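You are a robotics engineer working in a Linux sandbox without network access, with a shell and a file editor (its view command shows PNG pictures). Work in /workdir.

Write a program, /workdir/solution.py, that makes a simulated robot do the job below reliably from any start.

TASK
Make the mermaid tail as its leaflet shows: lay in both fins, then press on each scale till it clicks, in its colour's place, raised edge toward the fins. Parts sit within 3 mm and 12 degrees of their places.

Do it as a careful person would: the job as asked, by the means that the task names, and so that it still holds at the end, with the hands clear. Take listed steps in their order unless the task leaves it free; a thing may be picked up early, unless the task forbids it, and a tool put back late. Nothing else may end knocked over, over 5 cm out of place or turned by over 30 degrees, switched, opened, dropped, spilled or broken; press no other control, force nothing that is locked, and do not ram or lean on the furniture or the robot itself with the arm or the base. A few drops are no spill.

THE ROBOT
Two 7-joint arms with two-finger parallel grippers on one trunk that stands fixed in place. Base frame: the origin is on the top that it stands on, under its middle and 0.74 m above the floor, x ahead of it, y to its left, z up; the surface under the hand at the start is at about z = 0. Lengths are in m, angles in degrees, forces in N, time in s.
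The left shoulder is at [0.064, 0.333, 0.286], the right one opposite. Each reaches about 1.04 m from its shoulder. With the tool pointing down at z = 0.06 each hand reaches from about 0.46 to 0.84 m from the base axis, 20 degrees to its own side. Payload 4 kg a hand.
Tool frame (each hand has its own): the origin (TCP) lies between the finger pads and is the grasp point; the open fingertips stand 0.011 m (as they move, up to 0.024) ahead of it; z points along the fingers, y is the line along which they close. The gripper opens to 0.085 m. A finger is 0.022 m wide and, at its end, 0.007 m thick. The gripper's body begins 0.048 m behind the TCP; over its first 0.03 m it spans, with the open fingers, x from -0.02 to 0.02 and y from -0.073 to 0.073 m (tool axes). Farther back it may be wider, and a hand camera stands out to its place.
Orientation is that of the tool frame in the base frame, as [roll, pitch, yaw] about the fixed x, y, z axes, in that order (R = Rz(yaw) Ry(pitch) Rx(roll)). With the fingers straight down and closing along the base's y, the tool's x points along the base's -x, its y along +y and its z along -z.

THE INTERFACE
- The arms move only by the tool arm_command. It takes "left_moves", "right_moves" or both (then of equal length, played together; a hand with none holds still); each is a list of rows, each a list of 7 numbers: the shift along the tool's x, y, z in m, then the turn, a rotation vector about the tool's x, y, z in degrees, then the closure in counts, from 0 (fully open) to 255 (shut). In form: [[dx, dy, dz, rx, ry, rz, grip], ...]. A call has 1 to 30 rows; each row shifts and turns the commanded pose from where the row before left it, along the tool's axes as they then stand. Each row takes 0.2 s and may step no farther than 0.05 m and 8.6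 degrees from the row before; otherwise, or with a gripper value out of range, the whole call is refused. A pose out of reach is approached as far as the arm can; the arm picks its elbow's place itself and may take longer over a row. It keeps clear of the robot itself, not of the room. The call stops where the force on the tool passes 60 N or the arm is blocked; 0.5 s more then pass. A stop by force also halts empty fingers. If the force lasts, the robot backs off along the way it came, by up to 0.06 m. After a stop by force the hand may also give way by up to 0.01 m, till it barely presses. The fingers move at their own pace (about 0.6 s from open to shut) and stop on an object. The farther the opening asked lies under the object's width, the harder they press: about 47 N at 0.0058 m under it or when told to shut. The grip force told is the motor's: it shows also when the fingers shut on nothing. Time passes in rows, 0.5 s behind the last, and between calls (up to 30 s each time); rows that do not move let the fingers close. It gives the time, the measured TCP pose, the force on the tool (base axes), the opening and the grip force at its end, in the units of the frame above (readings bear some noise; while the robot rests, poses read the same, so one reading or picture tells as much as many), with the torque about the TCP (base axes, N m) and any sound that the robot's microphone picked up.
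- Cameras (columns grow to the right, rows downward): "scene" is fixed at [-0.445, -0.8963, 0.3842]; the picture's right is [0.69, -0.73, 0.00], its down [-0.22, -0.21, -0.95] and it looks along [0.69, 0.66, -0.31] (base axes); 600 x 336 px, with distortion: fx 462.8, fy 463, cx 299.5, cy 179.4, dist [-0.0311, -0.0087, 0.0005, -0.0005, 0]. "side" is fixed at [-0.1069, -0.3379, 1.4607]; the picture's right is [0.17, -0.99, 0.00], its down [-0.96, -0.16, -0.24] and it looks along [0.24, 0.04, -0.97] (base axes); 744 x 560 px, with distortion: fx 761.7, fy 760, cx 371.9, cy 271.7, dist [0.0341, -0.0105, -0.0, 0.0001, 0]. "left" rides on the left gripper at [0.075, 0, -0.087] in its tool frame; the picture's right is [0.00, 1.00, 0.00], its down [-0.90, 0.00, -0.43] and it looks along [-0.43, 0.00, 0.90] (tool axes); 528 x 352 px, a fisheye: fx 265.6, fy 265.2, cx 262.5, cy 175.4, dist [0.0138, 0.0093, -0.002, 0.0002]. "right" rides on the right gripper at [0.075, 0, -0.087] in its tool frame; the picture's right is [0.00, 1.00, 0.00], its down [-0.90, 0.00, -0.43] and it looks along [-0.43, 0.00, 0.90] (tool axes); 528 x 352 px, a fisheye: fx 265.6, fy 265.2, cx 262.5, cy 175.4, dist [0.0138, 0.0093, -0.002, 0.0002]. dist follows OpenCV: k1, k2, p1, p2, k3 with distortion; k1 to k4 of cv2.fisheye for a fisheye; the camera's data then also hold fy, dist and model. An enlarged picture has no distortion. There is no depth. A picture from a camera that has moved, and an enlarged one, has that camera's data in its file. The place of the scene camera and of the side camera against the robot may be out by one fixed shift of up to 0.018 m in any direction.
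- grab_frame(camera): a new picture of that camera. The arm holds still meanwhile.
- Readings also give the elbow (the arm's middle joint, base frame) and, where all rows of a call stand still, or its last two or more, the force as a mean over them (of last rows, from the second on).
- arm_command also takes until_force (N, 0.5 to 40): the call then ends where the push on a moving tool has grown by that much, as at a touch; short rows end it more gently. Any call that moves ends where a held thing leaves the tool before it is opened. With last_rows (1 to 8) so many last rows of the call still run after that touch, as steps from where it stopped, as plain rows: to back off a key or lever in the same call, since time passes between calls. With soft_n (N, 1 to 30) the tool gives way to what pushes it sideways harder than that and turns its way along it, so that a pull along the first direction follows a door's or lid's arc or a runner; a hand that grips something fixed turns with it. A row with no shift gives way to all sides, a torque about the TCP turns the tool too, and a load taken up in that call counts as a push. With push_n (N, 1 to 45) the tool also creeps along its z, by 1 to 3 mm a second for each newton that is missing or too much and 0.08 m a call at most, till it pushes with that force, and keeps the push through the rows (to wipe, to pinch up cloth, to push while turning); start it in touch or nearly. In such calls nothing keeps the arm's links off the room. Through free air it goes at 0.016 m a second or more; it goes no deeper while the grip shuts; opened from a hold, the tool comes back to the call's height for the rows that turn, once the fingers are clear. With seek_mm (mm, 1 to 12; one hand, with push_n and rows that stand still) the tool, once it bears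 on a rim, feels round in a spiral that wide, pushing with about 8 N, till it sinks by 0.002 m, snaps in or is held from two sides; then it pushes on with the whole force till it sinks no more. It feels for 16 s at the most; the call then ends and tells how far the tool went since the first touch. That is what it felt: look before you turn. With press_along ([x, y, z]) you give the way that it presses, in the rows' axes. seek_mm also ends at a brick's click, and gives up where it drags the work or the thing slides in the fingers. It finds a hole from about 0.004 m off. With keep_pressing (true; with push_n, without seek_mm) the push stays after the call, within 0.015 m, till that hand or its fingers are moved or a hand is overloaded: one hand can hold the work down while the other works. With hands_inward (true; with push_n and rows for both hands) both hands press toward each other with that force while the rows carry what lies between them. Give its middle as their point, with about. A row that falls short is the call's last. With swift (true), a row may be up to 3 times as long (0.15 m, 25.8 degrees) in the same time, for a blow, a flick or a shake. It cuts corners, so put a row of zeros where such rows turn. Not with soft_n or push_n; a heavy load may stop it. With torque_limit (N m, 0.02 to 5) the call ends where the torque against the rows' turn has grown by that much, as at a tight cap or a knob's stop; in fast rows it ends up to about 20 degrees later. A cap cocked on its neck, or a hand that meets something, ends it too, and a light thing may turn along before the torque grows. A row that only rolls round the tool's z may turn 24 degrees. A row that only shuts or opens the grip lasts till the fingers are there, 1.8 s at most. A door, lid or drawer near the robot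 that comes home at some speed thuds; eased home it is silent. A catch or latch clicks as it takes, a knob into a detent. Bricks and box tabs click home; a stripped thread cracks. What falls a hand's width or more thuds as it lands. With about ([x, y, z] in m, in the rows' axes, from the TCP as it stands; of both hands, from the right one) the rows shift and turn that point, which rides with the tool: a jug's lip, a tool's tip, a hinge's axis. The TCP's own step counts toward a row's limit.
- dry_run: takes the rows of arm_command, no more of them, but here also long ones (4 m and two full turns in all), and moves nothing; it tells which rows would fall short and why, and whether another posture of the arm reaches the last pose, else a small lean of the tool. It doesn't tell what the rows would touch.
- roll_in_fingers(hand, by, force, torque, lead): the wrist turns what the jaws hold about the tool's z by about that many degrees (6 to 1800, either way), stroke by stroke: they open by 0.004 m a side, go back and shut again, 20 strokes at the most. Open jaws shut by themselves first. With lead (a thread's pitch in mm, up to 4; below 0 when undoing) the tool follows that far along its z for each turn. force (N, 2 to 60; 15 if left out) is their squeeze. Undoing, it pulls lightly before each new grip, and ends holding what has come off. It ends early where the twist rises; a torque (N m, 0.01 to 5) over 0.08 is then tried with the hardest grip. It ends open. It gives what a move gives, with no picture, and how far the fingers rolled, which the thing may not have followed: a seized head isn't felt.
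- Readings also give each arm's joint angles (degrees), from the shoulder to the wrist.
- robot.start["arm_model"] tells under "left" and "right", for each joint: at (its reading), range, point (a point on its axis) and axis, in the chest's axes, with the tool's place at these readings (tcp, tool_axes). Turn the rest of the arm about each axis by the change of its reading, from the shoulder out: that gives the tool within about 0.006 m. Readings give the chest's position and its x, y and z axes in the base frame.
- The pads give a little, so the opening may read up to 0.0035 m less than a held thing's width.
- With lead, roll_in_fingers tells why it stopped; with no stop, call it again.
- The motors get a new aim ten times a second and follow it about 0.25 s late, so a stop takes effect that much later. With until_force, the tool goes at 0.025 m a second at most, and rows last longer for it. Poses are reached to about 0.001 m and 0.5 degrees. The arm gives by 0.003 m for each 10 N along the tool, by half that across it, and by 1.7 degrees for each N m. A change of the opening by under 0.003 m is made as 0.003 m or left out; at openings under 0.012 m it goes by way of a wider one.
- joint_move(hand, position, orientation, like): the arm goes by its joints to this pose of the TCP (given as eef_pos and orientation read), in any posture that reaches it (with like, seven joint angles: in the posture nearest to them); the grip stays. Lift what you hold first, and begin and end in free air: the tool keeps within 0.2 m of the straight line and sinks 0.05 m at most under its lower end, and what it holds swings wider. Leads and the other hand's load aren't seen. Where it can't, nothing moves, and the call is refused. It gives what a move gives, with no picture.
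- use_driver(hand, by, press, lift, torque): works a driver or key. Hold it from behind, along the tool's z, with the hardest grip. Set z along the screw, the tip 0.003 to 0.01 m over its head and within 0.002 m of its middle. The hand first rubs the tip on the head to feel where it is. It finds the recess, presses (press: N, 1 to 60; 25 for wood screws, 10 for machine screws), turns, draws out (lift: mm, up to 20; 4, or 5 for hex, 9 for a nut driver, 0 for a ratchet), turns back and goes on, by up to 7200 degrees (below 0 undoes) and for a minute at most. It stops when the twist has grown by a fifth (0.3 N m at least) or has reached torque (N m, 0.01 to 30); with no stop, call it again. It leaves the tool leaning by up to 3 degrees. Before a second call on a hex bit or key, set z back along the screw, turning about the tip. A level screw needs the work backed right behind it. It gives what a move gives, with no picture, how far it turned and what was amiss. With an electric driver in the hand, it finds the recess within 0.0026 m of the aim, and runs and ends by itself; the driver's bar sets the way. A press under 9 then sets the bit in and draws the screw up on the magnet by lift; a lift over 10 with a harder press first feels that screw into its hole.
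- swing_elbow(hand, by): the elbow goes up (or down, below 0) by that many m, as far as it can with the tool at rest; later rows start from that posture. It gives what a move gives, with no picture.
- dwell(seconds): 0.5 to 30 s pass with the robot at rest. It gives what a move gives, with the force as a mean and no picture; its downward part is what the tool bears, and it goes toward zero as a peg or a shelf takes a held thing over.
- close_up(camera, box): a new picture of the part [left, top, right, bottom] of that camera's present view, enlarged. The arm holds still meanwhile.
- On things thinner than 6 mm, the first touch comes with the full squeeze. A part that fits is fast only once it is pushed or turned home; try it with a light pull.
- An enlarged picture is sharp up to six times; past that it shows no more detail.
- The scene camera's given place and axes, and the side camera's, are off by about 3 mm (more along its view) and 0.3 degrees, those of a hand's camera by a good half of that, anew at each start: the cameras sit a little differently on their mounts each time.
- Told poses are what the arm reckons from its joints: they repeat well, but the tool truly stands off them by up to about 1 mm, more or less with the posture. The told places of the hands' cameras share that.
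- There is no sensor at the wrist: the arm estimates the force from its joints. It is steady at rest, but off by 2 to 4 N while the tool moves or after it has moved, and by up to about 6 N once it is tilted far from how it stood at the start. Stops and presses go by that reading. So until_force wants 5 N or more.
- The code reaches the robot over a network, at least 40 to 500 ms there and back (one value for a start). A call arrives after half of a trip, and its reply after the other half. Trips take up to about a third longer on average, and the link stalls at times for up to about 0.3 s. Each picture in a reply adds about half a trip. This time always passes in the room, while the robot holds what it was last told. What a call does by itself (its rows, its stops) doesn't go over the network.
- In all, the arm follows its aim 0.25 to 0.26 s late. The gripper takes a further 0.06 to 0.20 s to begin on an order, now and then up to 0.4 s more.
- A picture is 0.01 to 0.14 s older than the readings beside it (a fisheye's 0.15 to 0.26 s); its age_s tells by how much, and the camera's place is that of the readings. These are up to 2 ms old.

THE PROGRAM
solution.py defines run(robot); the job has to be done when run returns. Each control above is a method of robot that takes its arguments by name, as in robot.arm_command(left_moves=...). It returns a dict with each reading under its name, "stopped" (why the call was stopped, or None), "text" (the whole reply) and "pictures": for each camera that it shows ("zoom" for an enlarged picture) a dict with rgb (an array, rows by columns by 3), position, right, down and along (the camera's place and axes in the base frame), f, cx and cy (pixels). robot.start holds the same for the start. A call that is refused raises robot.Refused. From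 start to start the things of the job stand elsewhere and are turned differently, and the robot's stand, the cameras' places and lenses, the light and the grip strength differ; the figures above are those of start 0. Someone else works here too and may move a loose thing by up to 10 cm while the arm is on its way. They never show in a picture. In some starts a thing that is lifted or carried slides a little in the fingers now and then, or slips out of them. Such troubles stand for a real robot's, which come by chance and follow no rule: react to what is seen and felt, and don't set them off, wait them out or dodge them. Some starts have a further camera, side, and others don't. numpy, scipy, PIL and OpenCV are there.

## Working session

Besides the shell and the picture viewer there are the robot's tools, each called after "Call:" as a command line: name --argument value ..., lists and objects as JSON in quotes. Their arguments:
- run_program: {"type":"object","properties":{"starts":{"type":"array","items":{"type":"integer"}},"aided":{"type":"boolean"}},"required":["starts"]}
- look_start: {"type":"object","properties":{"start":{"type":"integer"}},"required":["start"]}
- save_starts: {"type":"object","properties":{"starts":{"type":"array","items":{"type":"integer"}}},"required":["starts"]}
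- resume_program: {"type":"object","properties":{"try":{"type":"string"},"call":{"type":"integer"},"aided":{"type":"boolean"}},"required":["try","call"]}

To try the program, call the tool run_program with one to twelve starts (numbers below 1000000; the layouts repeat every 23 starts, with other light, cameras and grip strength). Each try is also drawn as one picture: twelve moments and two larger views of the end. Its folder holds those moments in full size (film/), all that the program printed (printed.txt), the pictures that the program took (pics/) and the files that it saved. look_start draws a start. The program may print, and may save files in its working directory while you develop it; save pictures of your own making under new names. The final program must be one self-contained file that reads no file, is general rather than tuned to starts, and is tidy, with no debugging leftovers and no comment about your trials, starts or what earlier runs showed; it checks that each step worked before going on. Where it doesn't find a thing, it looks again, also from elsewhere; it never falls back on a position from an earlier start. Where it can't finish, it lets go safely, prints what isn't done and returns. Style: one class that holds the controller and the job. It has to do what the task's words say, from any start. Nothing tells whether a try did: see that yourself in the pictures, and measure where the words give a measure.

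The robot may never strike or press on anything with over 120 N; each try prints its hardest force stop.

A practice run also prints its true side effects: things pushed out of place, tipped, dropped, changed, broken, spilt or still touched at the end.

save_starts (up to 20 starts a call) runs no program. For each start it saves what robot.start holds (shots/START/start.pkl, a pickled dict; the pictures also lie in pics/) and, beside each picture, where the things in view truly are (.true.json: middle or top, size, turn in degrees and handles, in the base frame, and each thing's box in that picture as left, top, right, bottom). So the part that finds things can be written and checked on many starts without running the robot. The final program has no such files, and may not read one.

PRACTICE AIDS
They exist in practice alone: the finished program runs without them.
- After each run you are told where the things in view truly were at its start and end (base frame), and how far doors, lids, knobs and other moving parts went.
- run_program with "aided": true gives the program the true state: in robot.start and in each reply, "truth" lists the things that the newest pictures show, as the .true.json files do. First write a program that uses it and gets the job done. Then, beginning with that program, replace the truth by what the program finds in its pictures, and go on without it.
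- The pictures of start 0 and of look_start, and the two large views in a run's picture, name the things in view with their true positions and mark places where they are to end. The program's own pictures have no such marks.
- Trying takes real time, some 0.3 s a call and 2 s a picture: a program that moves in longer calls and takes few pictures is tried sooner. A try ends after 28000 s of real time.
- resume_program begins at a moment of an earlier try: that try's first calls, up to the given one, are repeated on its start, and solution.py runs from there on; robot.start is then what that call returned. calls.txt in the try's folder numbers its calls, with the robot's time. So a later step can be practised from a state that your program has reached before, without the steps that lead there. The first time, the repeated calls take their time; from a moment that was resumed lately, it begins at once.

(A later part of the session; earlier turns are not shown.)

```bash
cd /workdir && sed -n 800,1200p solution.py
```

```text
                    [np.r_[swung, drawn_in[1:6], joints[6]]]]

        obstacles = self.landmarks(hand)
        for stops in sorted((first + last + [goal] for first in detours(start) for last in detours(goal)), key=len):
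            legs = np.array(list(zip([start] + stops, stops)))
            if any((np.abs(legs - leg).max((1, 2)) < 8).any() for leg in refused):
                continue
            tools = forward(arm, np.concatenate([np.linspace(a, b, int(np.abs(b - a).max() / 4) + 2) for a, b in legs]))[2]
            gaps, heights = clearance(tools, self.opening[hand], obstacles), tools[:, 2, 3]
            if (gaps.min() > min(0.03 if self.held else 0.02, *(0.8 * gaps[[0, -1]]), gaps[0] - 0.002)
                    and heights.min() > min(TRAVEL_HEIGHT, heights[0]) - 0.012):
                return stops
        return None

    def travel(self, hand, goal):
        """Goes by the joints to a posture, by other routes where the robot refuses. Tells whether it got there."""
        self.parked.discard(hand)
        refused = []
        while len(refused) < 4 and (stops := self.route(hand, goal, refused)):
            for joints in stops:
                T = forward(self.arms[hand], joints)[2]
                position = origin(T) - self.raised[hand] * UP
                orientation = Rotation.from_matrix(T[:3, :3]).as_euler("xyz", degrees=True)
                try:
                    arrived = self.call(self.robot.joint_move, hand=hand, position=position.tolist(),
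                                        orientation=orientation.tolist(), like=joints.tolist())
                except self.robot.Refused:
                    refused.append(np.array([self.joints(hand), joints]))
                    break
                self.aim[hand] = T if arrived else self.tool(hand)
                if not arrived or joints is goal:
                    return arrived
        if self.aim[hand][2, 3] < 0.18:  # the next way is more easily found from higher up
            self.move(hand, (shift(z=0.04) @ self.aim[hand], 0.02))
        return False

    def park(self, hand):
        """Takes a hand out of the way, high up and to its own side."""
        arm = self.arms[hand]
        for bearing in (65, 50, 80):
            T = shift(*arm.shoulder[:2]) @ turn("z", bearing * np.sign(arm.shoulder[1])) @ shift(0.38, 0, 0.33) @ DOWN
            if hand in self.parked or self.travel(hand, np.r_[postures(arm, T)[0, :6], self.joints(hand)[6]]):
                self.parked.add(hand)
                return

    def make_way_for(self, hand):
        self.park(HANDS[hand == "left"])

    # ----------------------------------------------------------------------------- Looking

    def snap(self, hand, point, radius):
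        """An enlarged picture of what lies within the radius of a point, with the robot masked out."""
        self.call(self.robot.dwell, seconds=0.5)
        lens, tool = self.lens[hand], self.tool(hand)
        camera = tool @ self.mount[hand]
        ahead = place(inv(camera), point)[0]
        size, half = np.array(lens["rgb"].shape[1::-1]), lens["f"] * min(np.arctan(radius / length(ahead)), 0.62)
        middle = [lens["cx"], lens["cy"]] + unit(ahead[:2]) * lens["f"] * np.radians(angle_between(ahead, UP))
        middle = np.clip(middle, half, size - half)
        picture = self.robot.close_up(camera=hand, box=np.r_[middle - half, middle + half].tolist())["pictures"]["zoom"]
        view = Record(rgb=picture["rgb"], f=picture["f"], centre=np.array([picture["cx"], picture["cy"]]), hand=hand,
                      tool=tool, camera=camera, distance=length(ahead), slack=SLACK,
                      hidden=np.zeros(picture["rgb"].shape[:2], np.uint8))
        for corners in box_corners(hand_boxes(self.state[hand + "_width"])[:4]):
            for side in (1, -1):
                hide(view, place(tool, corners * [1, side, 1]), 3)
        ring = place(turn("z", np.arange(0, 360, 30)), np.array([[1.0, 0, 0]]))[:, 0] @ camera[:3, :3].T
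        arms = [arm_balls(self.arms[name], self.joints(name))[:30 if name == hand else None] for name in HANDS]
        for *centre, reach in np.concatenate([POLE, *arms]):
            hide(view, centre + ring * reach * 1.1)
        if hand in self.grey:
            classify(view, self.grey[hand])
        return view

    def look(self, hand, point, distance, radius, slant=25, away_from=(), across=()):
        """Takes the camera to a clear view of a point, and the picture; None if there is no such view.

        It is best `slant` off the vertical, from another side than the places in `away_from`, with the
        picture's rows square to the directions in `across`.
        """
        self.make_way_for(hand)
        arm, obstacles = self.arms[hand], self.landmarks(hand)
        around, off = every(np.arange(0, 360, 30), [0, 12, 25, 38])
        eyes = shift(*point) @ turn("z", around) @ turn("y", off) @ shift(z=distance)
        sight = place(eyes, np.outer(np.linspace(-0.9, 0, 10), distance * UP))
        free = (length(sight[:, :, None] - obstacles[:, :3]) - obstacles[:, 3]).min((1, 2))
        cost = 3 * np.abs(off - slant) + 4000 * np.maximum(0.035 - free, 0)
        for other in away_from:
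            cost += 4 * np.maximum(48 - angle_between(origin(eyes) - point, other - point), 0)
        cameras = eyes[:, None] @ turn("z", np.arange(0, 360, 30)) @ DOWN @ turn("x", -12 if radius < 0.15 else -5)
        cost = cost[:, None] + sum(70 * np.abs(cameras[..., :3, 0] @ direction) for direction in across)
        tools = cameras @ inv(self.mount[hand])
        joints = postures(arm, tools)
        cost = cost[..., None] + strain(arm, joints) + 0.15 * np.nan_to_num(np.abs(joints - self.joints(hand)).max(-1))
        refusals = 0
        for i in zip(*np.unravel_index(np.argsort(cost, None)[:min(np.isfinite(cost).sum(), 600)], cost.shape)):
            if tools[i[:2]][2, 3] > TRAVEL_HEIGHT and clearance(tools[i[:2]], OPEN, obstacles) > 0.03:
                if self.travel(hand, joints[i]):
                    return self.snap(hand, point, radius)
                refusals += 1
                if refusals > 5:
                    break
        return None

    @staticmethod
    def hand_near(point):
        return HANDS[int(point[1] < 0)]

    def survey(self, x):
        """Pictures of the whole table from above, taken along a line this far ahead."""
        views = []
        for hand in sorted(HANDS, key=lambda name: name in self.parked):
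            self.set_opening(hand, OPEN)
            spots = [np.array([x, y * np.sign(self.arms[hand].shoulder[1]), 0]) for y in (0.1, 0.32, 0.54, 0.74)]
            taken = [(self.look(hand, spot, 0.43, 1, slant=0, across=[np.array([0, 1, 0])]), spot) for spot in spots]
            taken = [(view, spot) for view, spot in taken if view]
            if not taken:
                raise RuntimeError(f"the {hand} hand cannot get above the table")
            if hand not in self.grey:
                self.grey[hand] = table_grey(taken[:2])
                for view, _ in taken:
                    classify(view, self.grey[hand])
            views += [view for view, _ in taken]
        return views

    def find_fixtures(self, views):
        """Finds the leaflet, the table's top, the boards and the form. Tells whether the form was there."""
        leaflet = locate_leaflet(views)
        if leaflet is not None:
            self.leaflet = leaflet
            for view in views:
                hide(view, place(leaflet, LEAFLET.hull), 5)
        self.top |= table_top(views)
        wood, self.boards = from_above(views, "wood") * self.top, []
        while (board := locate(BOARD, "wood", views, wood, range(0, 90, 4))) is not None:
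            self.boards.append(board)
            wood[apart(CELLS, origin(board)) < 0.12] = 0
        return self.find_form(views)

    def find_form(self, views):
        teal = from_above(views, "teal")
        if self.laid:
            teal += sum(from_above(views, colour) for colour in STRAY[:3])
        form = locate(FORM, "teal", views, teal, range(0, 360, 4))
        if form is not None:
            self.form = form
        return form is not None

    def follow_form(self, view, roughly=False):
        """Refines the form's pose in a view. Tells whether the view showed it where it was thought to be."""
        reaches, spread = ([0.008, 0.005, 0.003, 0.003], 0.005) if roughly else ([0.003, 0.002, 0.0015], 0.0005)
        view = Record(**{**vars(view), "hidden": view.hidden.copy()})
        held = [Record(kind=self.held.part.kind, pose=view.tool @ inv(self.held.grasp))] if self.held else []
        for part in self.laid_parts() + self.loose + held:
            hide(view, hull_points(SHAPES[part.kind], part.pose), 3)
        result = fit(FORM, self.form[None], [view], "teal", reaches, [spread, spread, 1e-5, 1e-5, 1e-5, 8 * spread])
        if result.support[0] > 0.6:
            self.form = result.poses[0]
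        return result.support[0] > 0.6

    def refind_form(self, hand):
        """Finds the form anew in a picture of all of it, from above or else from aside."""
        for slant in (0, 12, 25):
            view = self.look(hand, origin(self.form), 0.42, 1, slant)
            if view and self.find_form([view]):
                self.follow_form(view, roughly=True)
                break
        self.loose = [part for part in self.loose if not any(same_place(part, laid) for laid in self.laid_parts())]

    def calibrate_height(self, hand):
        """Finds the hand's true height by resting the shut fingertips within a fin's ring. Tells whether it did."""
        rings = self.form @ np.array([spot.foot for spot in FORM.places[:2]])
        tools = np.r_[rings, rings @ turn("z", 180)] @ DOWN @ shift(z=-fingertip(0))
        cost, joints = approaches(self.arms[hand], tools)
        self.make_way_for(hand)
        for i in np.argsort(cost)[:np.isfinite(cost).sum()]:
            tool = tools[i]
            if clearance(tool, 0, self.obstacles(hand, origin(tool))) > LEAST_GAP and self.travel(hand, joints[i]):
                self.set_opening(hand, 0)
                gently = self.move(hand, (shift(z=0.008) @ tool, 0.015), (shift(z=-0.004) @ tool, 0.002), until_force=25)
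                self.call(self.robot.dwell, seconds=0.5)
                error = tool[2, 3] - self.tool(hand)[2, 3]
                self.back_off(hand, 0.012)
                self.set_opening(hand, OPEN)
                if not self.follow_form(self.snap(hand, origin(tool), 1), roughly=True):
                    break
                if gently and abs(error) < 0.003:
                    self.raised[hand] += error
                    self.arms[hand].shoulder[2] += error
                    self.aim[hand] = shift(z=error) @ self.aim[hand]
                    return True
        return False

    def calibrate_camera(self, hand):
        """Finds the hand camera's true mount from four views of the form. Tells whether they agreed."""
        views = []
        for distance in (0.33, 0.26, 0.33, 0.26):
            view = self.look(hand, origin(self.form), distance, 0.2, away_from=[origin(v.camera) for v in views],
                             across=[v.camera[:3, 0] for v in views[-1:]])
            views += [view] if view else []
        if result := len(views) > 1 and calibrate(views, self.form, self.mount[hand]):
            self.form, self.mount[hand] = result
        return bool(result)

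    def calibrate_hand(self, hand):
        """Calibrates a hand against the form, which is looked for again where a step does not find it in its place."""
        for step in (self.calibrate_height, self.calibrate_camera):
            for _ in range(3):
                if step(hand):
                    break
                self.refind_form(hand)

    def goal(self, spot):
        """The pose of a part that is in its place."""
        return self.form @ spot.foot @ SHAPES[spot.kind].rest

    def laid_parts(self):
        return [Record(kind=spot.kind, pose=self.goal(spot)) for spot in self.laid]

    def chart(self, views, centre, radius):
        """Notes the coloured patches within the radius that no known part explains."""
        for view in views:
            hide(view, place(self.leaflet, LEAFLET.hull), 5)
            margin = int(0.004 * view.f / view.distance)
            for part in self.loose + self.laid_parts():
                for colour in {COLOURS[part.kind], "pale"}:
                    paint(view, view.likely[colour], hull_points(SHAPES[part.kind], part.pose), 0, margin)
        likely = np.array([np.full(self.stray.shape, 0.45)] + [from_above(views, colour) for colour in STRAY])
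        cells = np.isfinite(shows(views, "table", CELLS)).any(0) & (apart(CELLS, centre) < radius)
        self.stray[cells] = (likely.argmax(0) * (self.top & (CELLS[..., 0] < self.leaflet[0, 3] + 0.13)))[cells]

    def take_stock(self, views, centre, radius):
        """Brings the list of loose parts up to date within the radius."""
        for view in views:
            hide(view, place(self.leaflet, LEAFLET.hull), 3)
        near = [part for part in self.loose if apart(origin(part.pose), centre) < radius + 0.02]
        found = find_parts(views, centre, radius, near, self.laid_parts())
        for part in near:
            colour = shows(views, COLOURS[part.kind], place(part.pose, inner_points(SHAPES[part.kind]))[None])
            in_sight = np.isfinite(colour).mean()
            if in_sight > (0.4 if mean_seen(colour, None) < 0.3 else 0.9) or apart(origin(part.pose), centre) < 0.03:
                self.forget(part)
        self.loose = [part for part in self.loose if not any(same_place(part, new, 0.018) for new in found)]
        for part in found:
            self.loose.append(self.settled(part))
            for point in solid_of(part)[::8]:
                self.stray[apart(CELLS, point) < 0.012] = 0
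        self.chart(views, centre, radius + 0.03)

    def forget(self, part):
        self.loose = [other for other in self.loose if other is not part]

    def on_form(self, point):
        return apart(placed_balls(self.form, FORM.solid), point).min() < 0.004

    def settled(self, part):
        """The part, set exactly level and down if it is seen to stand on the table, a board or the form."""
        rest, wobble = (SHAPES[part.kind].rest, 4.5) if part.pose[2, 2] > 0 else (SCALE.overturned, 7)
        foot = part.pose @ inv(rest)
        on_board = any(apart(placed_balls(board, BOARD.solid), origin(foot)).min() < 0.004 for board in self.boards)
        height = FORM.top if self.on_form(origin(foot)) else BOARD.top if on_board else 0
        if abs(foot[2, 3] - height) < 0.003 and angle_between(foot[:3, 2], UP) < wobble:
            part.pose = shift(*origin(part.pose)[:2], height) @ turn("z", heading(foot)) @ rest
        return part

    def inspect(self, hand, point, radius=0.07, first=None):
        """Takes stock around a point from two sides; a view at hand serves as the first if it is steep enough."""
        if first is None or angle_between(origin(first.camera) - point, UP) > 55:
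            first = self.look(hand, point, 0.25, radius + 0.035)
        second = first and self.look(hand, point, 0.25, radius + 0.035, away_from=[origin(first.camera)])
        if second:
            self.take_stock([first, second], point, radius)

    def empty_places(self):
        return [spot for spot in FORM.places if not any(spot is done for done in self.laid)]

    def missing(self):
        """How many parts are not accounted for."""
        kinds = [spot.kind for spot in self.empty_places()]
        return sum(max(kinds.count(kind) - sum(part.kind == kind for part in self.loose), 0) for kind in SHAPES)

    def explore(self):
        """Inspects the unexplained patches: all plain ones, and faint ones while parts are missing."""
        visited = np.zeros(self.stray.shape, bool)
        for least in (0.75, 0.35):
            for hand in sorted(HANDS, key=lambda name: name in self.parked):
                side = CELLS[..., 1] * self.arms[hand].shoulder[1] >= 0
                while least > 0.5 or self.missing():
                    coloured = (self.stray > 0) & (self.stray < len(STRAY))
                    cover = cv2.GaussianBlur(coloured.astype(np.float32), (0, 0), 2) * (side & ~visited)
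                    peaks = (cover > least) & (cover == ndimage.maximum_filter(cover, 9))
                    if not peaks.any():
                        break
                    point = CELLS[peaks][apart(CELLS[peaks], origin(self.tool(hand))).argmin()] + 0.003 * UP
                    self.set_opening(hand, OPEN)
                    self.inspect(hand, point)
                    visited |= apart(CELLS, point) < 0.03

    def search_near(self, hand, point):
        """Looks for a part that is no longer where it was."""
        self.set_opening(hand, OPEN)
        point = point * [1, 1, 0]
        view = self.look(hand, point, 0.38, 1, slant=0)
        other = view and self.look(hand, point, 0.38, 1, slant=12, across=[view.camera[:3, 0]])
        if other:
            self.chart([view, other], point, 0.25)
            self.explore()

    def check_on(self, hand, point, radius=0.07, first=None):
        """Inspects the parts around a point, and searches farther if one has gone from there."""
        missing = self.missing()
        self.inspect(hand, point, radius, first)
        if self.missing() > missing:
            self.search_near(hand, point)

    def search_everywhere(self, x):
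        views = self.survey(x)
        if not self.find_fixtures(views):
            return False
        self.loose = []
        self.chart(views, np.zeros(3), 2)
        return True

    # ---------------------------------------------------------------------------- Planning

    def clutter(self, without=None):
        """Everything low on the table, as balls."""
        parts = [solid_of(part) for part in self.loose + self.laid_parts() if part is not without]
        patches = ndimage.binary_opening(self.stray > 0, np.ones((3, 3)))
        heights = np.where(self.stray[patches] == len(STRAY), 0.035, 0.02)
        return np.concatenate([placed_balls(self.form, FORM.solid), balls(np.c_[CELLS[patches][:, :2], heights], CELL),
                               *(placed_balls(board, BOARD.solid) for board in self.boards), *parts])

    def obstacles(self, hand, point, without=None):
        """What a hand that comes down at a point may meet; the other arm will be parked, its upper arm upright."""
        low = self.clutter(without)
        posts = [balls(np.linspace(arm.shoulder * [1, 1, 0], arm.shoulder, 12), ARM_RADIUS) for arm in self.arms.values()]
        shoulder = self.arms[HANDS[hand == "left"]].shoulder
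        upper_arm = balls(np.linspace(shoulder, shoulder + [0.02, 0, 0.25], 10), ARM_RADIUS + 0.008)
        tall = np.concatenate([POLE, placed_balls(self.leaflet, LEAFLET.solid), *posts, upper_arm]) + [0, 0, 0, 0.003]
        return np.r_[low[apart(low, point) < 0.06], low[apart(low, point) < 0.15][::7], tall[apart(tall, point) < 0.35]]

    @staticmethod
    def gap(tool, width, obstacles):
        """The least gap to the obstacles while the hand comes down, grips a part of this width and leaves."""
        gap = clearance(tool, width + ROOM, obstacles)
        if gap > 0:
            way = np.array([shift(z=0.015) @ tool, tool @ shift(z=-0.03), backed_off(tool)])
            gap = min(gap, clearance(tool, width, obstacles), *clearance(way, width + ROOM, obstacles))
        return gap

    def tightness(self, tool, width, obstacles, least_gap=LEAST_GAP):
        gap = self.gap(tool, width, obstacles)
        return 25000 * max(0.005 - gap, 0) if gap > least_gap else np.inf

    def placing_costs(self, spot, without=None):
        """For each hand, the cost of putting a part into its place with each grasp; the least tried come first."""
        grasps, goal = SHAPES[spot.kind].grasps, self.goal(spot)
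        tools, costs, failures = goal @ grasps.tools, [], []
        for hand in HANDS:
            obstacles = self.obstacles(hand, origin(goal), without)
            cost = np.where(grasps.direct, approaches(self.arms[hand], tools)[0], np.inf)
            for i in np.flatnonzero(np.isfinite(cost)):
                cost[i] += self.tightness(tools[i], grasps.width[i], obstacles)
            failed = [angle_between(tools[:, :3, 0], tool[:3, 0]) < 30 for name, tool in self.mishaps
                      if name == hand and apart(origin(tool), origin(goal)) < 0.025]
            costs.append(cost)
            failures.append(sum(failed, np.zeros(len(tools))))
        fewest = np.min(failures, where=np.isfinite(costs), initial=len(self.mishaps))
        return {hand: cost + 250 * (count - fewest) for hand, cost, count in zip(HANDS, costs, failures)}

    def resting_places(self, shape, onward):
        """Free spots on the table for a part, and the cost of taking it on from each with the `onward` costs."""
        clutter = np.r_[self.clutter()[::3], self.landmarks("left"), self.landmarks("right")]
        clutter = clutter[clutter[:, 2] < 0.12].astype(np.float32)
        points = np.array([point for point in CELLS[::5, ::5].reshape(-1, 3)
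                           if cv2.pointPolygonTest(self.workspace, tuple(point[:2]), True) > -0.01])
        free = np.array([(apart(clutter, point) - clutter[:, 3]).min() for point in points]) - length(shape.outline).max()
        chosen = []
        for i in np.argsort(-free):
            if free[i] > 0.006 and len(chosen) < 50 and (apart(points[chosen], points[i]) > 0.045).all():
                chosen.append(i)
        i, yaw = every(np.array(chosen, int), np.arange(0, 360, 30))
        spots = shift(points[i, 0], points[i, 1]) @ turn("z", yaw)
        cost = np.full(len(spots), np.inf)
        for hand in HANDS:
            total = onward[hand] + shape.grasps.cost
            for k in np.argsort(total)[:min(np.isfinite(total).sum(), 6)]:
                cost = np.minimum(cost, total[k] + approaches(self.arms[hand], spots @ shape.rest @ shape.grasps.tools[k])[0])
        posts = np.array([POLE[0, :3], *(arm.shoulder for arm in self.arms.values())])
        cramped = np.maximum(0.2 - apart(points[i, None], posts).min(1), 0)
        tried = sum(apart(points[i], point) < 0.05 for point in self.rested)
        return Record(spots=spots, cost=cost + 5000 * np.maximum(0.035 - free[i], 0) + 2000 * cramped + 60 * tried)

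    def choose_rest(self, hand, grasp, width, rests, part, budget=np.inf):
        """The best pose in which a hand can put a part down, held by this grasp, and its stance's cost; or None."""
        for price, stance in SHAPES[part.kind].stances:
            tool = stance @ grasp
            if (price >= budget or angle_between(tool[:3, 2], -UP) > MOST_SLANT
                    or self.gap(tool, width, NOTHING) < LEAST_GAP):
                continue
```

```bash
cd /workdir && sed -n 1200,1568p solution.py
```

```text
                continue
            tools = rests.spots @ tool
            cost = rests.cost + approaches(self.arms[hand], tools)[0] + 100 * apart(origin(tools), origin(part.pose))
            for i in np.argsort(cost)[:min(np.isfinite(cost).sum(), 12)]:
                if self.gap(tools[i], width, self.obstacles(hand, origin(tools[i]), part)) > LEAST_GAP:
                    return Record(pose=rests.spots[i] @ stance, cost=price)
        return None

    def plan(self, parts, placing, direct, least_gap=LEAST_GAP):
        """The easiest way to take one of the parts, to its place if `direct` allows, else to a resting place."""
        options, obstacles, rests, best = [], {}, None, Record(cost=np.inf)
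        for n, part in enumerate(parts):
            grasps = SHAPES[part.kind].grasps
            tools = part.pose @ grasps.tools
            for hand in HANDS:
                cost, joints = approaches(self.arms[hand], tools)
                bother = sum(50 + 100 * (failed == hand) + 200 * np.abs(tools[:, :3, 1] @ tool[:3, 1]) ** 4
                             for failed, tool in self.mishaps if apart(origin(tool), origin(part.pose)) < 0.04)
                onward = np.minimum(placing[hand], RELAY_COST) if direct else RELAY_COST
                cost = cost + grasps.cost + bother + onward + 150 * (1 - part.score) + 25 * (hand in self.parked)
                options += [(cost[i], n, hand, i, joints[i]) for i in np.flatnonzero(np.isfinite(cost))]
        for cost, n, hand, i, joints in sorted(options, key=lambda option: option[0]):
            if cost >= best.cost:
                break
            part, shape = parts[n], SHAPES[parts[n].kind]
            grasp, width = shape.grasps.tools[i], shape.grasps.width[i]
            if (n, hand) not in obstacles:
                obstacles[n, hand] = self.obstacles(hand, origin(part.pose), part)
            cost += self.tightness(part.pose @ grasp, width, obstacles[n, hand], least_gap)
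            straight = direct and placing[hand][i] < RELAY_COST
            if cost < best.cost and not straight:
                rests = rests or self.resting_places(shape, placing)
                rest = self.choose_rest(hand, grasp, width, rests, part, best.cost - cost)
                cost += rest.cost if rest else np.inf
            if cost < best.cost:
                best = Record(cost=cost, part=part, hand=hand, grasp=grasp, width=width, joints=joints,
                              direct=straight, placing=placing, least_gap=least_gap)
        return best if np.isfinite(best.cost) else None

    def uncovered(self, parts):
        return [part for part in parts if not any(covers(other, part) for other in self.loose)]

    def around(self, point):
        """The loose parts near enough to a point to hinder the fingers there, nearest first."""
        gaps = [apart(solid_of(part), point).min() for part in self.loose]
        return [self.loose[i] for i in np.argsort(gaps) if gaps[i] < 0.05]

    def next_move(self, spot):
        """What to take next for a place: a part for it, or else one that is in the way."""
        goal = self.goal(spot)
        wanted = [part for part in self.loose if part.kind == spot.kind]
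        hindering = [part for part in self.loose if covers(Record(kind=spot.kind, pose=shift(z=0.05) @ goal), part)]
        if len(hindering) == 1 and hindering[0].kind == spot.kind:
            if plan := self.plan(hindering, self.placing_costs(spot, hindering[0]), True):
                return plan
        if not hindering:
            placing = self.placing_costs(spot)
            if plan := self.plan(self.uncovered(wanted), placing, True):
                return plan
            if not np.isfinite(list(placing.values())).any():
                wanted, hindering = [], self.around(origin(goal))
        covering = [other for other in self.loose if any(covers(other, part) for part in hindering or wanted)]
        nearby = [other for part in hindering or wanted for other in self.around(origin(part.pose)) if other is not part]
        in_the_way = self.uncovered(hindering + covering + nearby) + hindering + covering
        for least_gap, parts in ((LEAST_GAP, in_the_way), (0, (hindering or self.uncovered(wanted)) + in_the_way)):
            for part in parts:
                any_grasp = np.where(SHAPES[part.kind].grasps.direct, 0, np.inf)
                if plan := self.plan([part], dict.fromkeys(HANDS, any_grasp), False, least_gap):
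                    return plan
        return None

    # ---------------------------------------------------------------------------- Handling

    def holding(self):
        """Whether the fingers still hold the part."""
        if self.held and self.state[self.held.hand + "_width"] < self.held.width - 0.007:
            self.held = None
        return self.held is not None

    def pick(self, plan):
        """Looks at the part once more from above and takes it. Tells whether it is in the fingers."""
        hand, part = plan.hand, plan.part
        centre, planned = origin(part.pose), part.pose @ plan.grasp
        self.make_way_for(hand)
        self.set_opening(hand, plan.width + ROOM)
        first = self.look(hand, centre, 0.25, 0.1, away_from=[origin(backed_off(planned) @ self.mount[hand])])
        if not first or not self.travel(hand, plan.joints):
            self.mishaps.append((hand, planned))
            return False
        self.take_stock([self.snap(hand, centre, 0.085), first], centre, 0.06)
        part = next((other for other in self.loose if same_place(other, part)), None)
        if part is None:
            self.mishaps.append((hand, planned))
            if self.missing():
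                self.search_near(hand, centre)
            return False
        tool = part.pose @ plan.grasp
        if (angle_between(tool[:3, :3].T, planned[:3, :3].T).max() > 10
                or self.gap(tool, plan.width, self.obstacles(hand, centre, part)) < plan.least_gap - 0.001):
            return False
        self.move(hand, (tool @ shift(z=-0.025), 0.02))
        self.move(hand, (tool, 0.002), until_force=8)
        if length(origin(self.tool(hand)) - origin(tool)) < 0.003:
            self.set_opening(hand, plan.width - 0.012)
            if abs(self.state[hand + "_width"] - plan.width) < 0.003:
                plan.grasp = plan.first_grasp = plan.grasp @ shift(z=(inv(tool) @ self.tool(hand))[2, 3])
                self.held, plan.part = plan, part
                self.forget(part)
                self.back_off(hand, 0.012)
                return True
            self.set_opening(hand, plan.width + ROOM)
        self.mishaps.append((hand, tool))
        self.back_off(hand)
        self.check_on(hand, centre)
        return False

    def measure_hold(self):
        """Corrects the grasp to how the part really sits in the fingers, if that can be made out."""
        held, kind, tip = self.held, self.held.part.kind, fingertip(self.held.width)
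        expected = self.tool(held.hand) @ inv(held.grasp)
        facing = unit(origin(held.grasp @ self.mount[held.hand]))[2]
        if abs(facing) < 0.35:  # the camera sees it edge on
            return
        view = self.snap(held.hand, origin(expected), length(SHAPES[kind].outline).max() + 0.012)
        if kind == "white":  # in the hand's shadow, white looks like the table
            view.likely["pale"] = np.maximum(view.likely["pale"], view.likely["white"] + 0.7 * view.likely["table"])
        # A part turns about the closing line; the pads mostly square up a fin's sides and a scale's straight end.
        lengthwise = abs(held.grasp[0, 1]) > 0.99
        tight = [1e-6, 0.1, 0.03] if kind == "fin" else [0.1, 1e-6, 1e-6] if lengthwise else [0.05, 0.1, 0.05]
        z, pitch = every([0, 0.002], [0, -6, 6])
        rocked = expected @ shift(z=z) @ turn("y", pitch)
        x, z, lean = every([0, -0.006, 0.006], [0, 0.004], [0, -20, 20, -40, 40])
        slid = view.tool @ shift(x, 0, z + tip) @ turn("y", lean) @ shift(z=-tip) @ inv(held.grasp)
        for poses, turns, enough in ((rocked[:1], tight, 0.88), (rocked, [0.1] * 3, 0.65), (slid, [0.1] * 3, 0.7)):
            poses, scores = judge(kind, poses, [view], [0.004, 0.003, 0.002, 0.001, 0.001], [0.003] * 3 + turns)
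            if scores[0] > enough:
                # One picture tells the distance poorly, so only a clear drop is believed.
                normal, ray = expected[:3, 2] * np.sign(facing), origin(view.camera) - origin(poses[0])
                rise = (origin(poses[0]) - origin(expected)) @ normal
                doubt = rise if rise > -0.004 else -0.001
                held.grasp = inv(shift(*(-ray * doubt / (ray @ normal))) @ poses[0]) @ view.tool
                return

    def hover(self, goal):
        """Carries the part above a pose. Tells whether it is there and still held."""
        held = self.held
        cost, joints = approaches(self.arms[held.hand], (goal @ held.grasp)[None])
        arrived = np.isfinite(cost[0]) and self.travel(held.hand, joints[0])
        self.call(self.robot.dwell, seconds=0.5)
        return self.holding() and arrived

    def lower(self, goal):
        """Brings the part straight down to a pose. Gives how far above it the part stopped."""
        hand = self.held.hand
        tool = goal @ self.held.grasp
        if self.aim[hand][2, 3] > tool[2, 3] + 0.02:
            self.move(hand, (shift(z=0.018) @ tool, 0.015), (shift(z=0.009) @ tool, 0.004), until_force=8)
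        else:
            self.move(hand, (shift(z=0.004) @ self.aim[hand], 0.004), (shift(z=0.009) @ tool, 0.004))
        if self.holding():
            self.move(hand, (shift(z=-0.001) @ tool, 0.001), until_force=7)
        return self.tool(hand)[2, 3] - tool[2, 3]

    def seat(self, goal, radius):
        """Lowers the part at the goal, then on a circle around it, until it sinks in. Tells whether it did."""
        held, shape = self.held, SHAPES[self.held.part.kind]
        around = place(turn("z", [90, 270, 0, 180, 45, 225, 135, 315]), np.array([[radius, 0, 0]]))[:, 0]
        for offset in [np.zeros(3), *(around @ self.form[:3, :3].T)]:
            for tolerance in (0.0012, 0.002):
                height = self.lower(shift(*offset[:2]) @ goal)
                if not self.holding() or height > shape.perched + 0.003:
                    return False
                if height < shape.seated + tolerance:
                    return True
                if height > shape.perched - 0.0008:
                    break
                offset = origin(self.tool(held.hand)) - origin(goal @ held.grasp)  # the way in has guided it there
        return False

    def let_go(self, goal):
        """Opens the fingers, draws back and looks how the part lies."""
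        held, self.held = self.held, None
        self.set_opening(held.hand, held.width + ROOM)
        self.back_off(held.hand)
        self.loose.append(Record(kind=held.part.kind, pose=goal, score=0))
        on_form = self.on_form(origin(goal))
        view = self.snap(held.hand, origin(goal), 1 if on_form else 0.1)
        if on_form and not self.follow_form(view):
            self.refind_form(held.hand)
        self.check_on(held.hand, origin(goal), 0.04 if on_form else 0.065, view)

    def put_in(self, spot):
        """Sets the held part into its place. Tells whether it was left there."""
        held = self.held
        self.clicked = False
        for attempt, radius in enumerate((0.0017, 0.0032, 0.0017)):
            if attempt:
                self.refind_form(held.hand)
            if not self.hover(self.goal(spot)):
                return False
            if not self.follow_form(self.snap(held.hand, origin(self.goal(spot)), 1)):
                continue
            self.measure_hold()
            goal = self.goal(spot)
            tool = goal @ held.grasp
            if (angle_between(tool[:3, 2], self.tool(held.hand)[:3, 2]) > 15
                    or self.gap(tool, held.width, self.obstacles(held.hand, origin(goal))) < -0.001):
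                return False
            if self.seat(goal, radius):
                self.let_go(goal)
                return True
            self.back_off(held.hand, 0.01)
            if not self.holding():
                break
        return False

    def set_aside(self):
        """Stands the held part on a free spot of the table, or else back where it was. Tells whether it was left there."""
        held = self.held
        rests = self.resting_places(SHAPES[held.part.kind], held.placing)
        for attempt in range(5):
            if attempt < 4 and (rest := self.choose_rest(held.hand, held.grasp, held.width, rests, held.part)):
                goal = rest.pose
            else:
                goal, held.grasp = held.part.pose, held.first_grasp
            if self.hover(goal):
                self.measure_hold()
                self.lower(goal)
                if self.holding():
                    self.rested.append(origin(goal))
                    self.let_go(goal)
                    return True
                self.back_off(held.hand)
            if not self.holding():
                break
            rests.cost[apart(origin(rests.spots), origin(goal)) < 0.01] = np.inf
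        return False

    def put_down(self):
        """Sets a part that is still held down on whatever is straight below it."""
        if self.holding():
            held, self.held = self.held, None
            self.move(held.hand, (shift(z=-self.aim[held.hand][2, 3]) @ self.aim[held.hand], 0.005), until_force=7)
            self.set_opening(held.hand, held.width + ROOM)
            self.back_off(held.hand)

    def deliver(self, plan, spot):
        """Takes the picked part to its place or else to a free spot, and looks for it if it is lost on the way."""
        if plan.direct and self.holding():
            if self.put_in(spot):
                return
            if self.holding():
                self.mishaps.append((plan.hand, self.goal(spot) @ plan.first_grasp))
        if not (self.holding() and self.set_aside()):
            self.put_down()
            self.search_near(plan.hand, origin(self.tool(plan.hand)))

    def press(self, spot):
        """Presses a scale that sits on its peg with the shut fingertips. Tells whether it clicked."""
        closing, lean = every([0, 90, 180, 270], [0, -12, 12, -25, 25])
        top = self.form @ spot.foot @ pose(SCALE.rest[:3, :3], 0.017 * UP)
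        tools = top @ turn("z", closing - 90) @ DOWN @ turn("y", lean) @ shift(0.011 * np.sign(lean), 0, -fingertip(0))
        options = []
        for hand in HANDS:
            cost, joints = approaches(self.arms[hand], tools)
            cost = cost + 8 * np.abs(lean) + 10 * (closing % 180 > 0) + 25 * (hand in self.parked)
            obstacles = self.obstacles(hand, origin(top), self.part_in(spot))
            options += [(cost[i] + 0.05 * np.abs(joints[i] - self.joints(hand)).max(), hand, tools[i], joints[i])
                        for i in np.flatnonzero(np.isfinite(cost)) if clearance(tools[i], 0, obstacles) > 0.001]
        for _, hand, tool, joints in sorted(options, key=lambda option: option[0])[:4]:
            self.make_way_for(hand)
            if self.travel(hand, joints):
                self.set_opening(hand, 0)
                self.move(hand, (shift(z=0.008) @ tool, 0.02))
                idle = self.state[hand + "_ft_force"][2]
                for _ in range(12):
                    force = self.state[hand + "_ft_force"][2] - idle
                    deeper = shift(z=-np.clip((53 - force) / 4000, 0.001, 0.006)) @ self.aim[hand]
                    if self.clicked or force > 51 or not self.move(hand, (deeper, 0.002)):
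                        break
                self.move(hand, (shift(z=0.012) @ tool, 0.006), (backed_off(tool), 0.02))
                return self.clicked
        return False

    # ---------------------------------------------------------------------------- The work

    def part_in(self, spot):
        """The loose part that lies properly in a place, if any."""
        for part in self.loose:
            off = inv(self.form @ spot.foot) @ foot_of(part)
            if (part.kind == spot.kind and length(off[:2, 3]) < 0.0025 and abs(heading(off)) < 8
                    and off[2, 3] < (0.003 if spot.kind == "fin" else 0.0045)
                    and angle_between(off[:3, 2], UP) < (4 if spot.kind == "fin" else 9)):
                return part
        return None

    def work_on(self, spot):
        """Works on one place with what is known of the table. Tells whether its part is in."""
        presses = 0
        for _ in range(10):
            if presses < 2 and (part := self.part_in(spot)):
                if spot.kind == "fin" or self.clicked or self.press(spot):
                    self.forget(part)
                    self.laid.append(spot)
                    self.clicked = False
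                    return True
                presses += 1
                hand = self.hand_near(origin(part.pose))
                self.refind_form(hand)
                self.check_on(hand, origin(part.pose))
                continue
            presses, sheen = 0, self.stray == STRAY.index("pale") + 1
            if plan := self.next_move(spot):
                if self.pick(plan):
                    self.deliver(plan, spot)
            elif sheen.any():  # a pale patch in which no part was found may be no obstacle at all
                self.stray[sheen] = 0
            else:
                break
        return False

    def fill(self, spot):
        """Gets a place filled, with a fresh look at the whole table whenever the work is stuck."""
        searches = [0.33, 0.4, 0.28]
        while not self.work_on(spot):
            if not searches:
                raise RuntimeError(f"the {spot.name} could not be put in")
            self.search_everywhere(searches.pop())
            self.explore()

    def check_fins(self):
        """The fins only lie in their rings: looks at each again, and lays it anew if it has left its place."""
        for spot in FORM.places[:2]:
            point = origin(self.goal(spot))
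            hand = self.hand_near(point)
            view = self.look(hand, point, 0.22, 1, slant=12)
            if view and not self.follow_form(view, roughly=True):
                self.refind_form(hand)
            self.laid = [done for done in self.laid if done is not spot]
            self.loose.append(Record(kind=spot.kind, pose=self.goal(spot), score=0))
            self.check_on(hand, point, 0.04, view)
            self.fill(spot)

    def work(self):
        if not any(self.search_everywhere(x) for x in (0.33, 0.27, 0.4)):
            raise RuntimeError("the form is not in sight")
        for hand in sorted(HANDS, key=lambda name: name in self.parked):
            self.calibrate_hand(hand)
        self.explore()
        things = [placed_balls(self.form, FORM.solid), *(placed_balls(board, BOARD.solid) for board in self.boards),
                  *map(solid_of, self.loose)]
        self.workspace = cv2.convexHull(np.concatenate(things)[:, :2].astype(np.float32))
        for spots in (FORM.places[:2], FORM.places[2:]):
            for spot in spots:
                self.fill(spot)
            self.check_fins()

    def run(self):
        try:
            self.work()
        except (RuntimeError, self.robot.Refused) as reason:
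            print(f"Stopped: {reason}. Not done:", ", ".join(spot.name for spot in self.empty_places()))
        self.put_down()
        for hand in HANDS:
            self.park(hand)


def run(robot):
    MermaidTail(robot).run()
```

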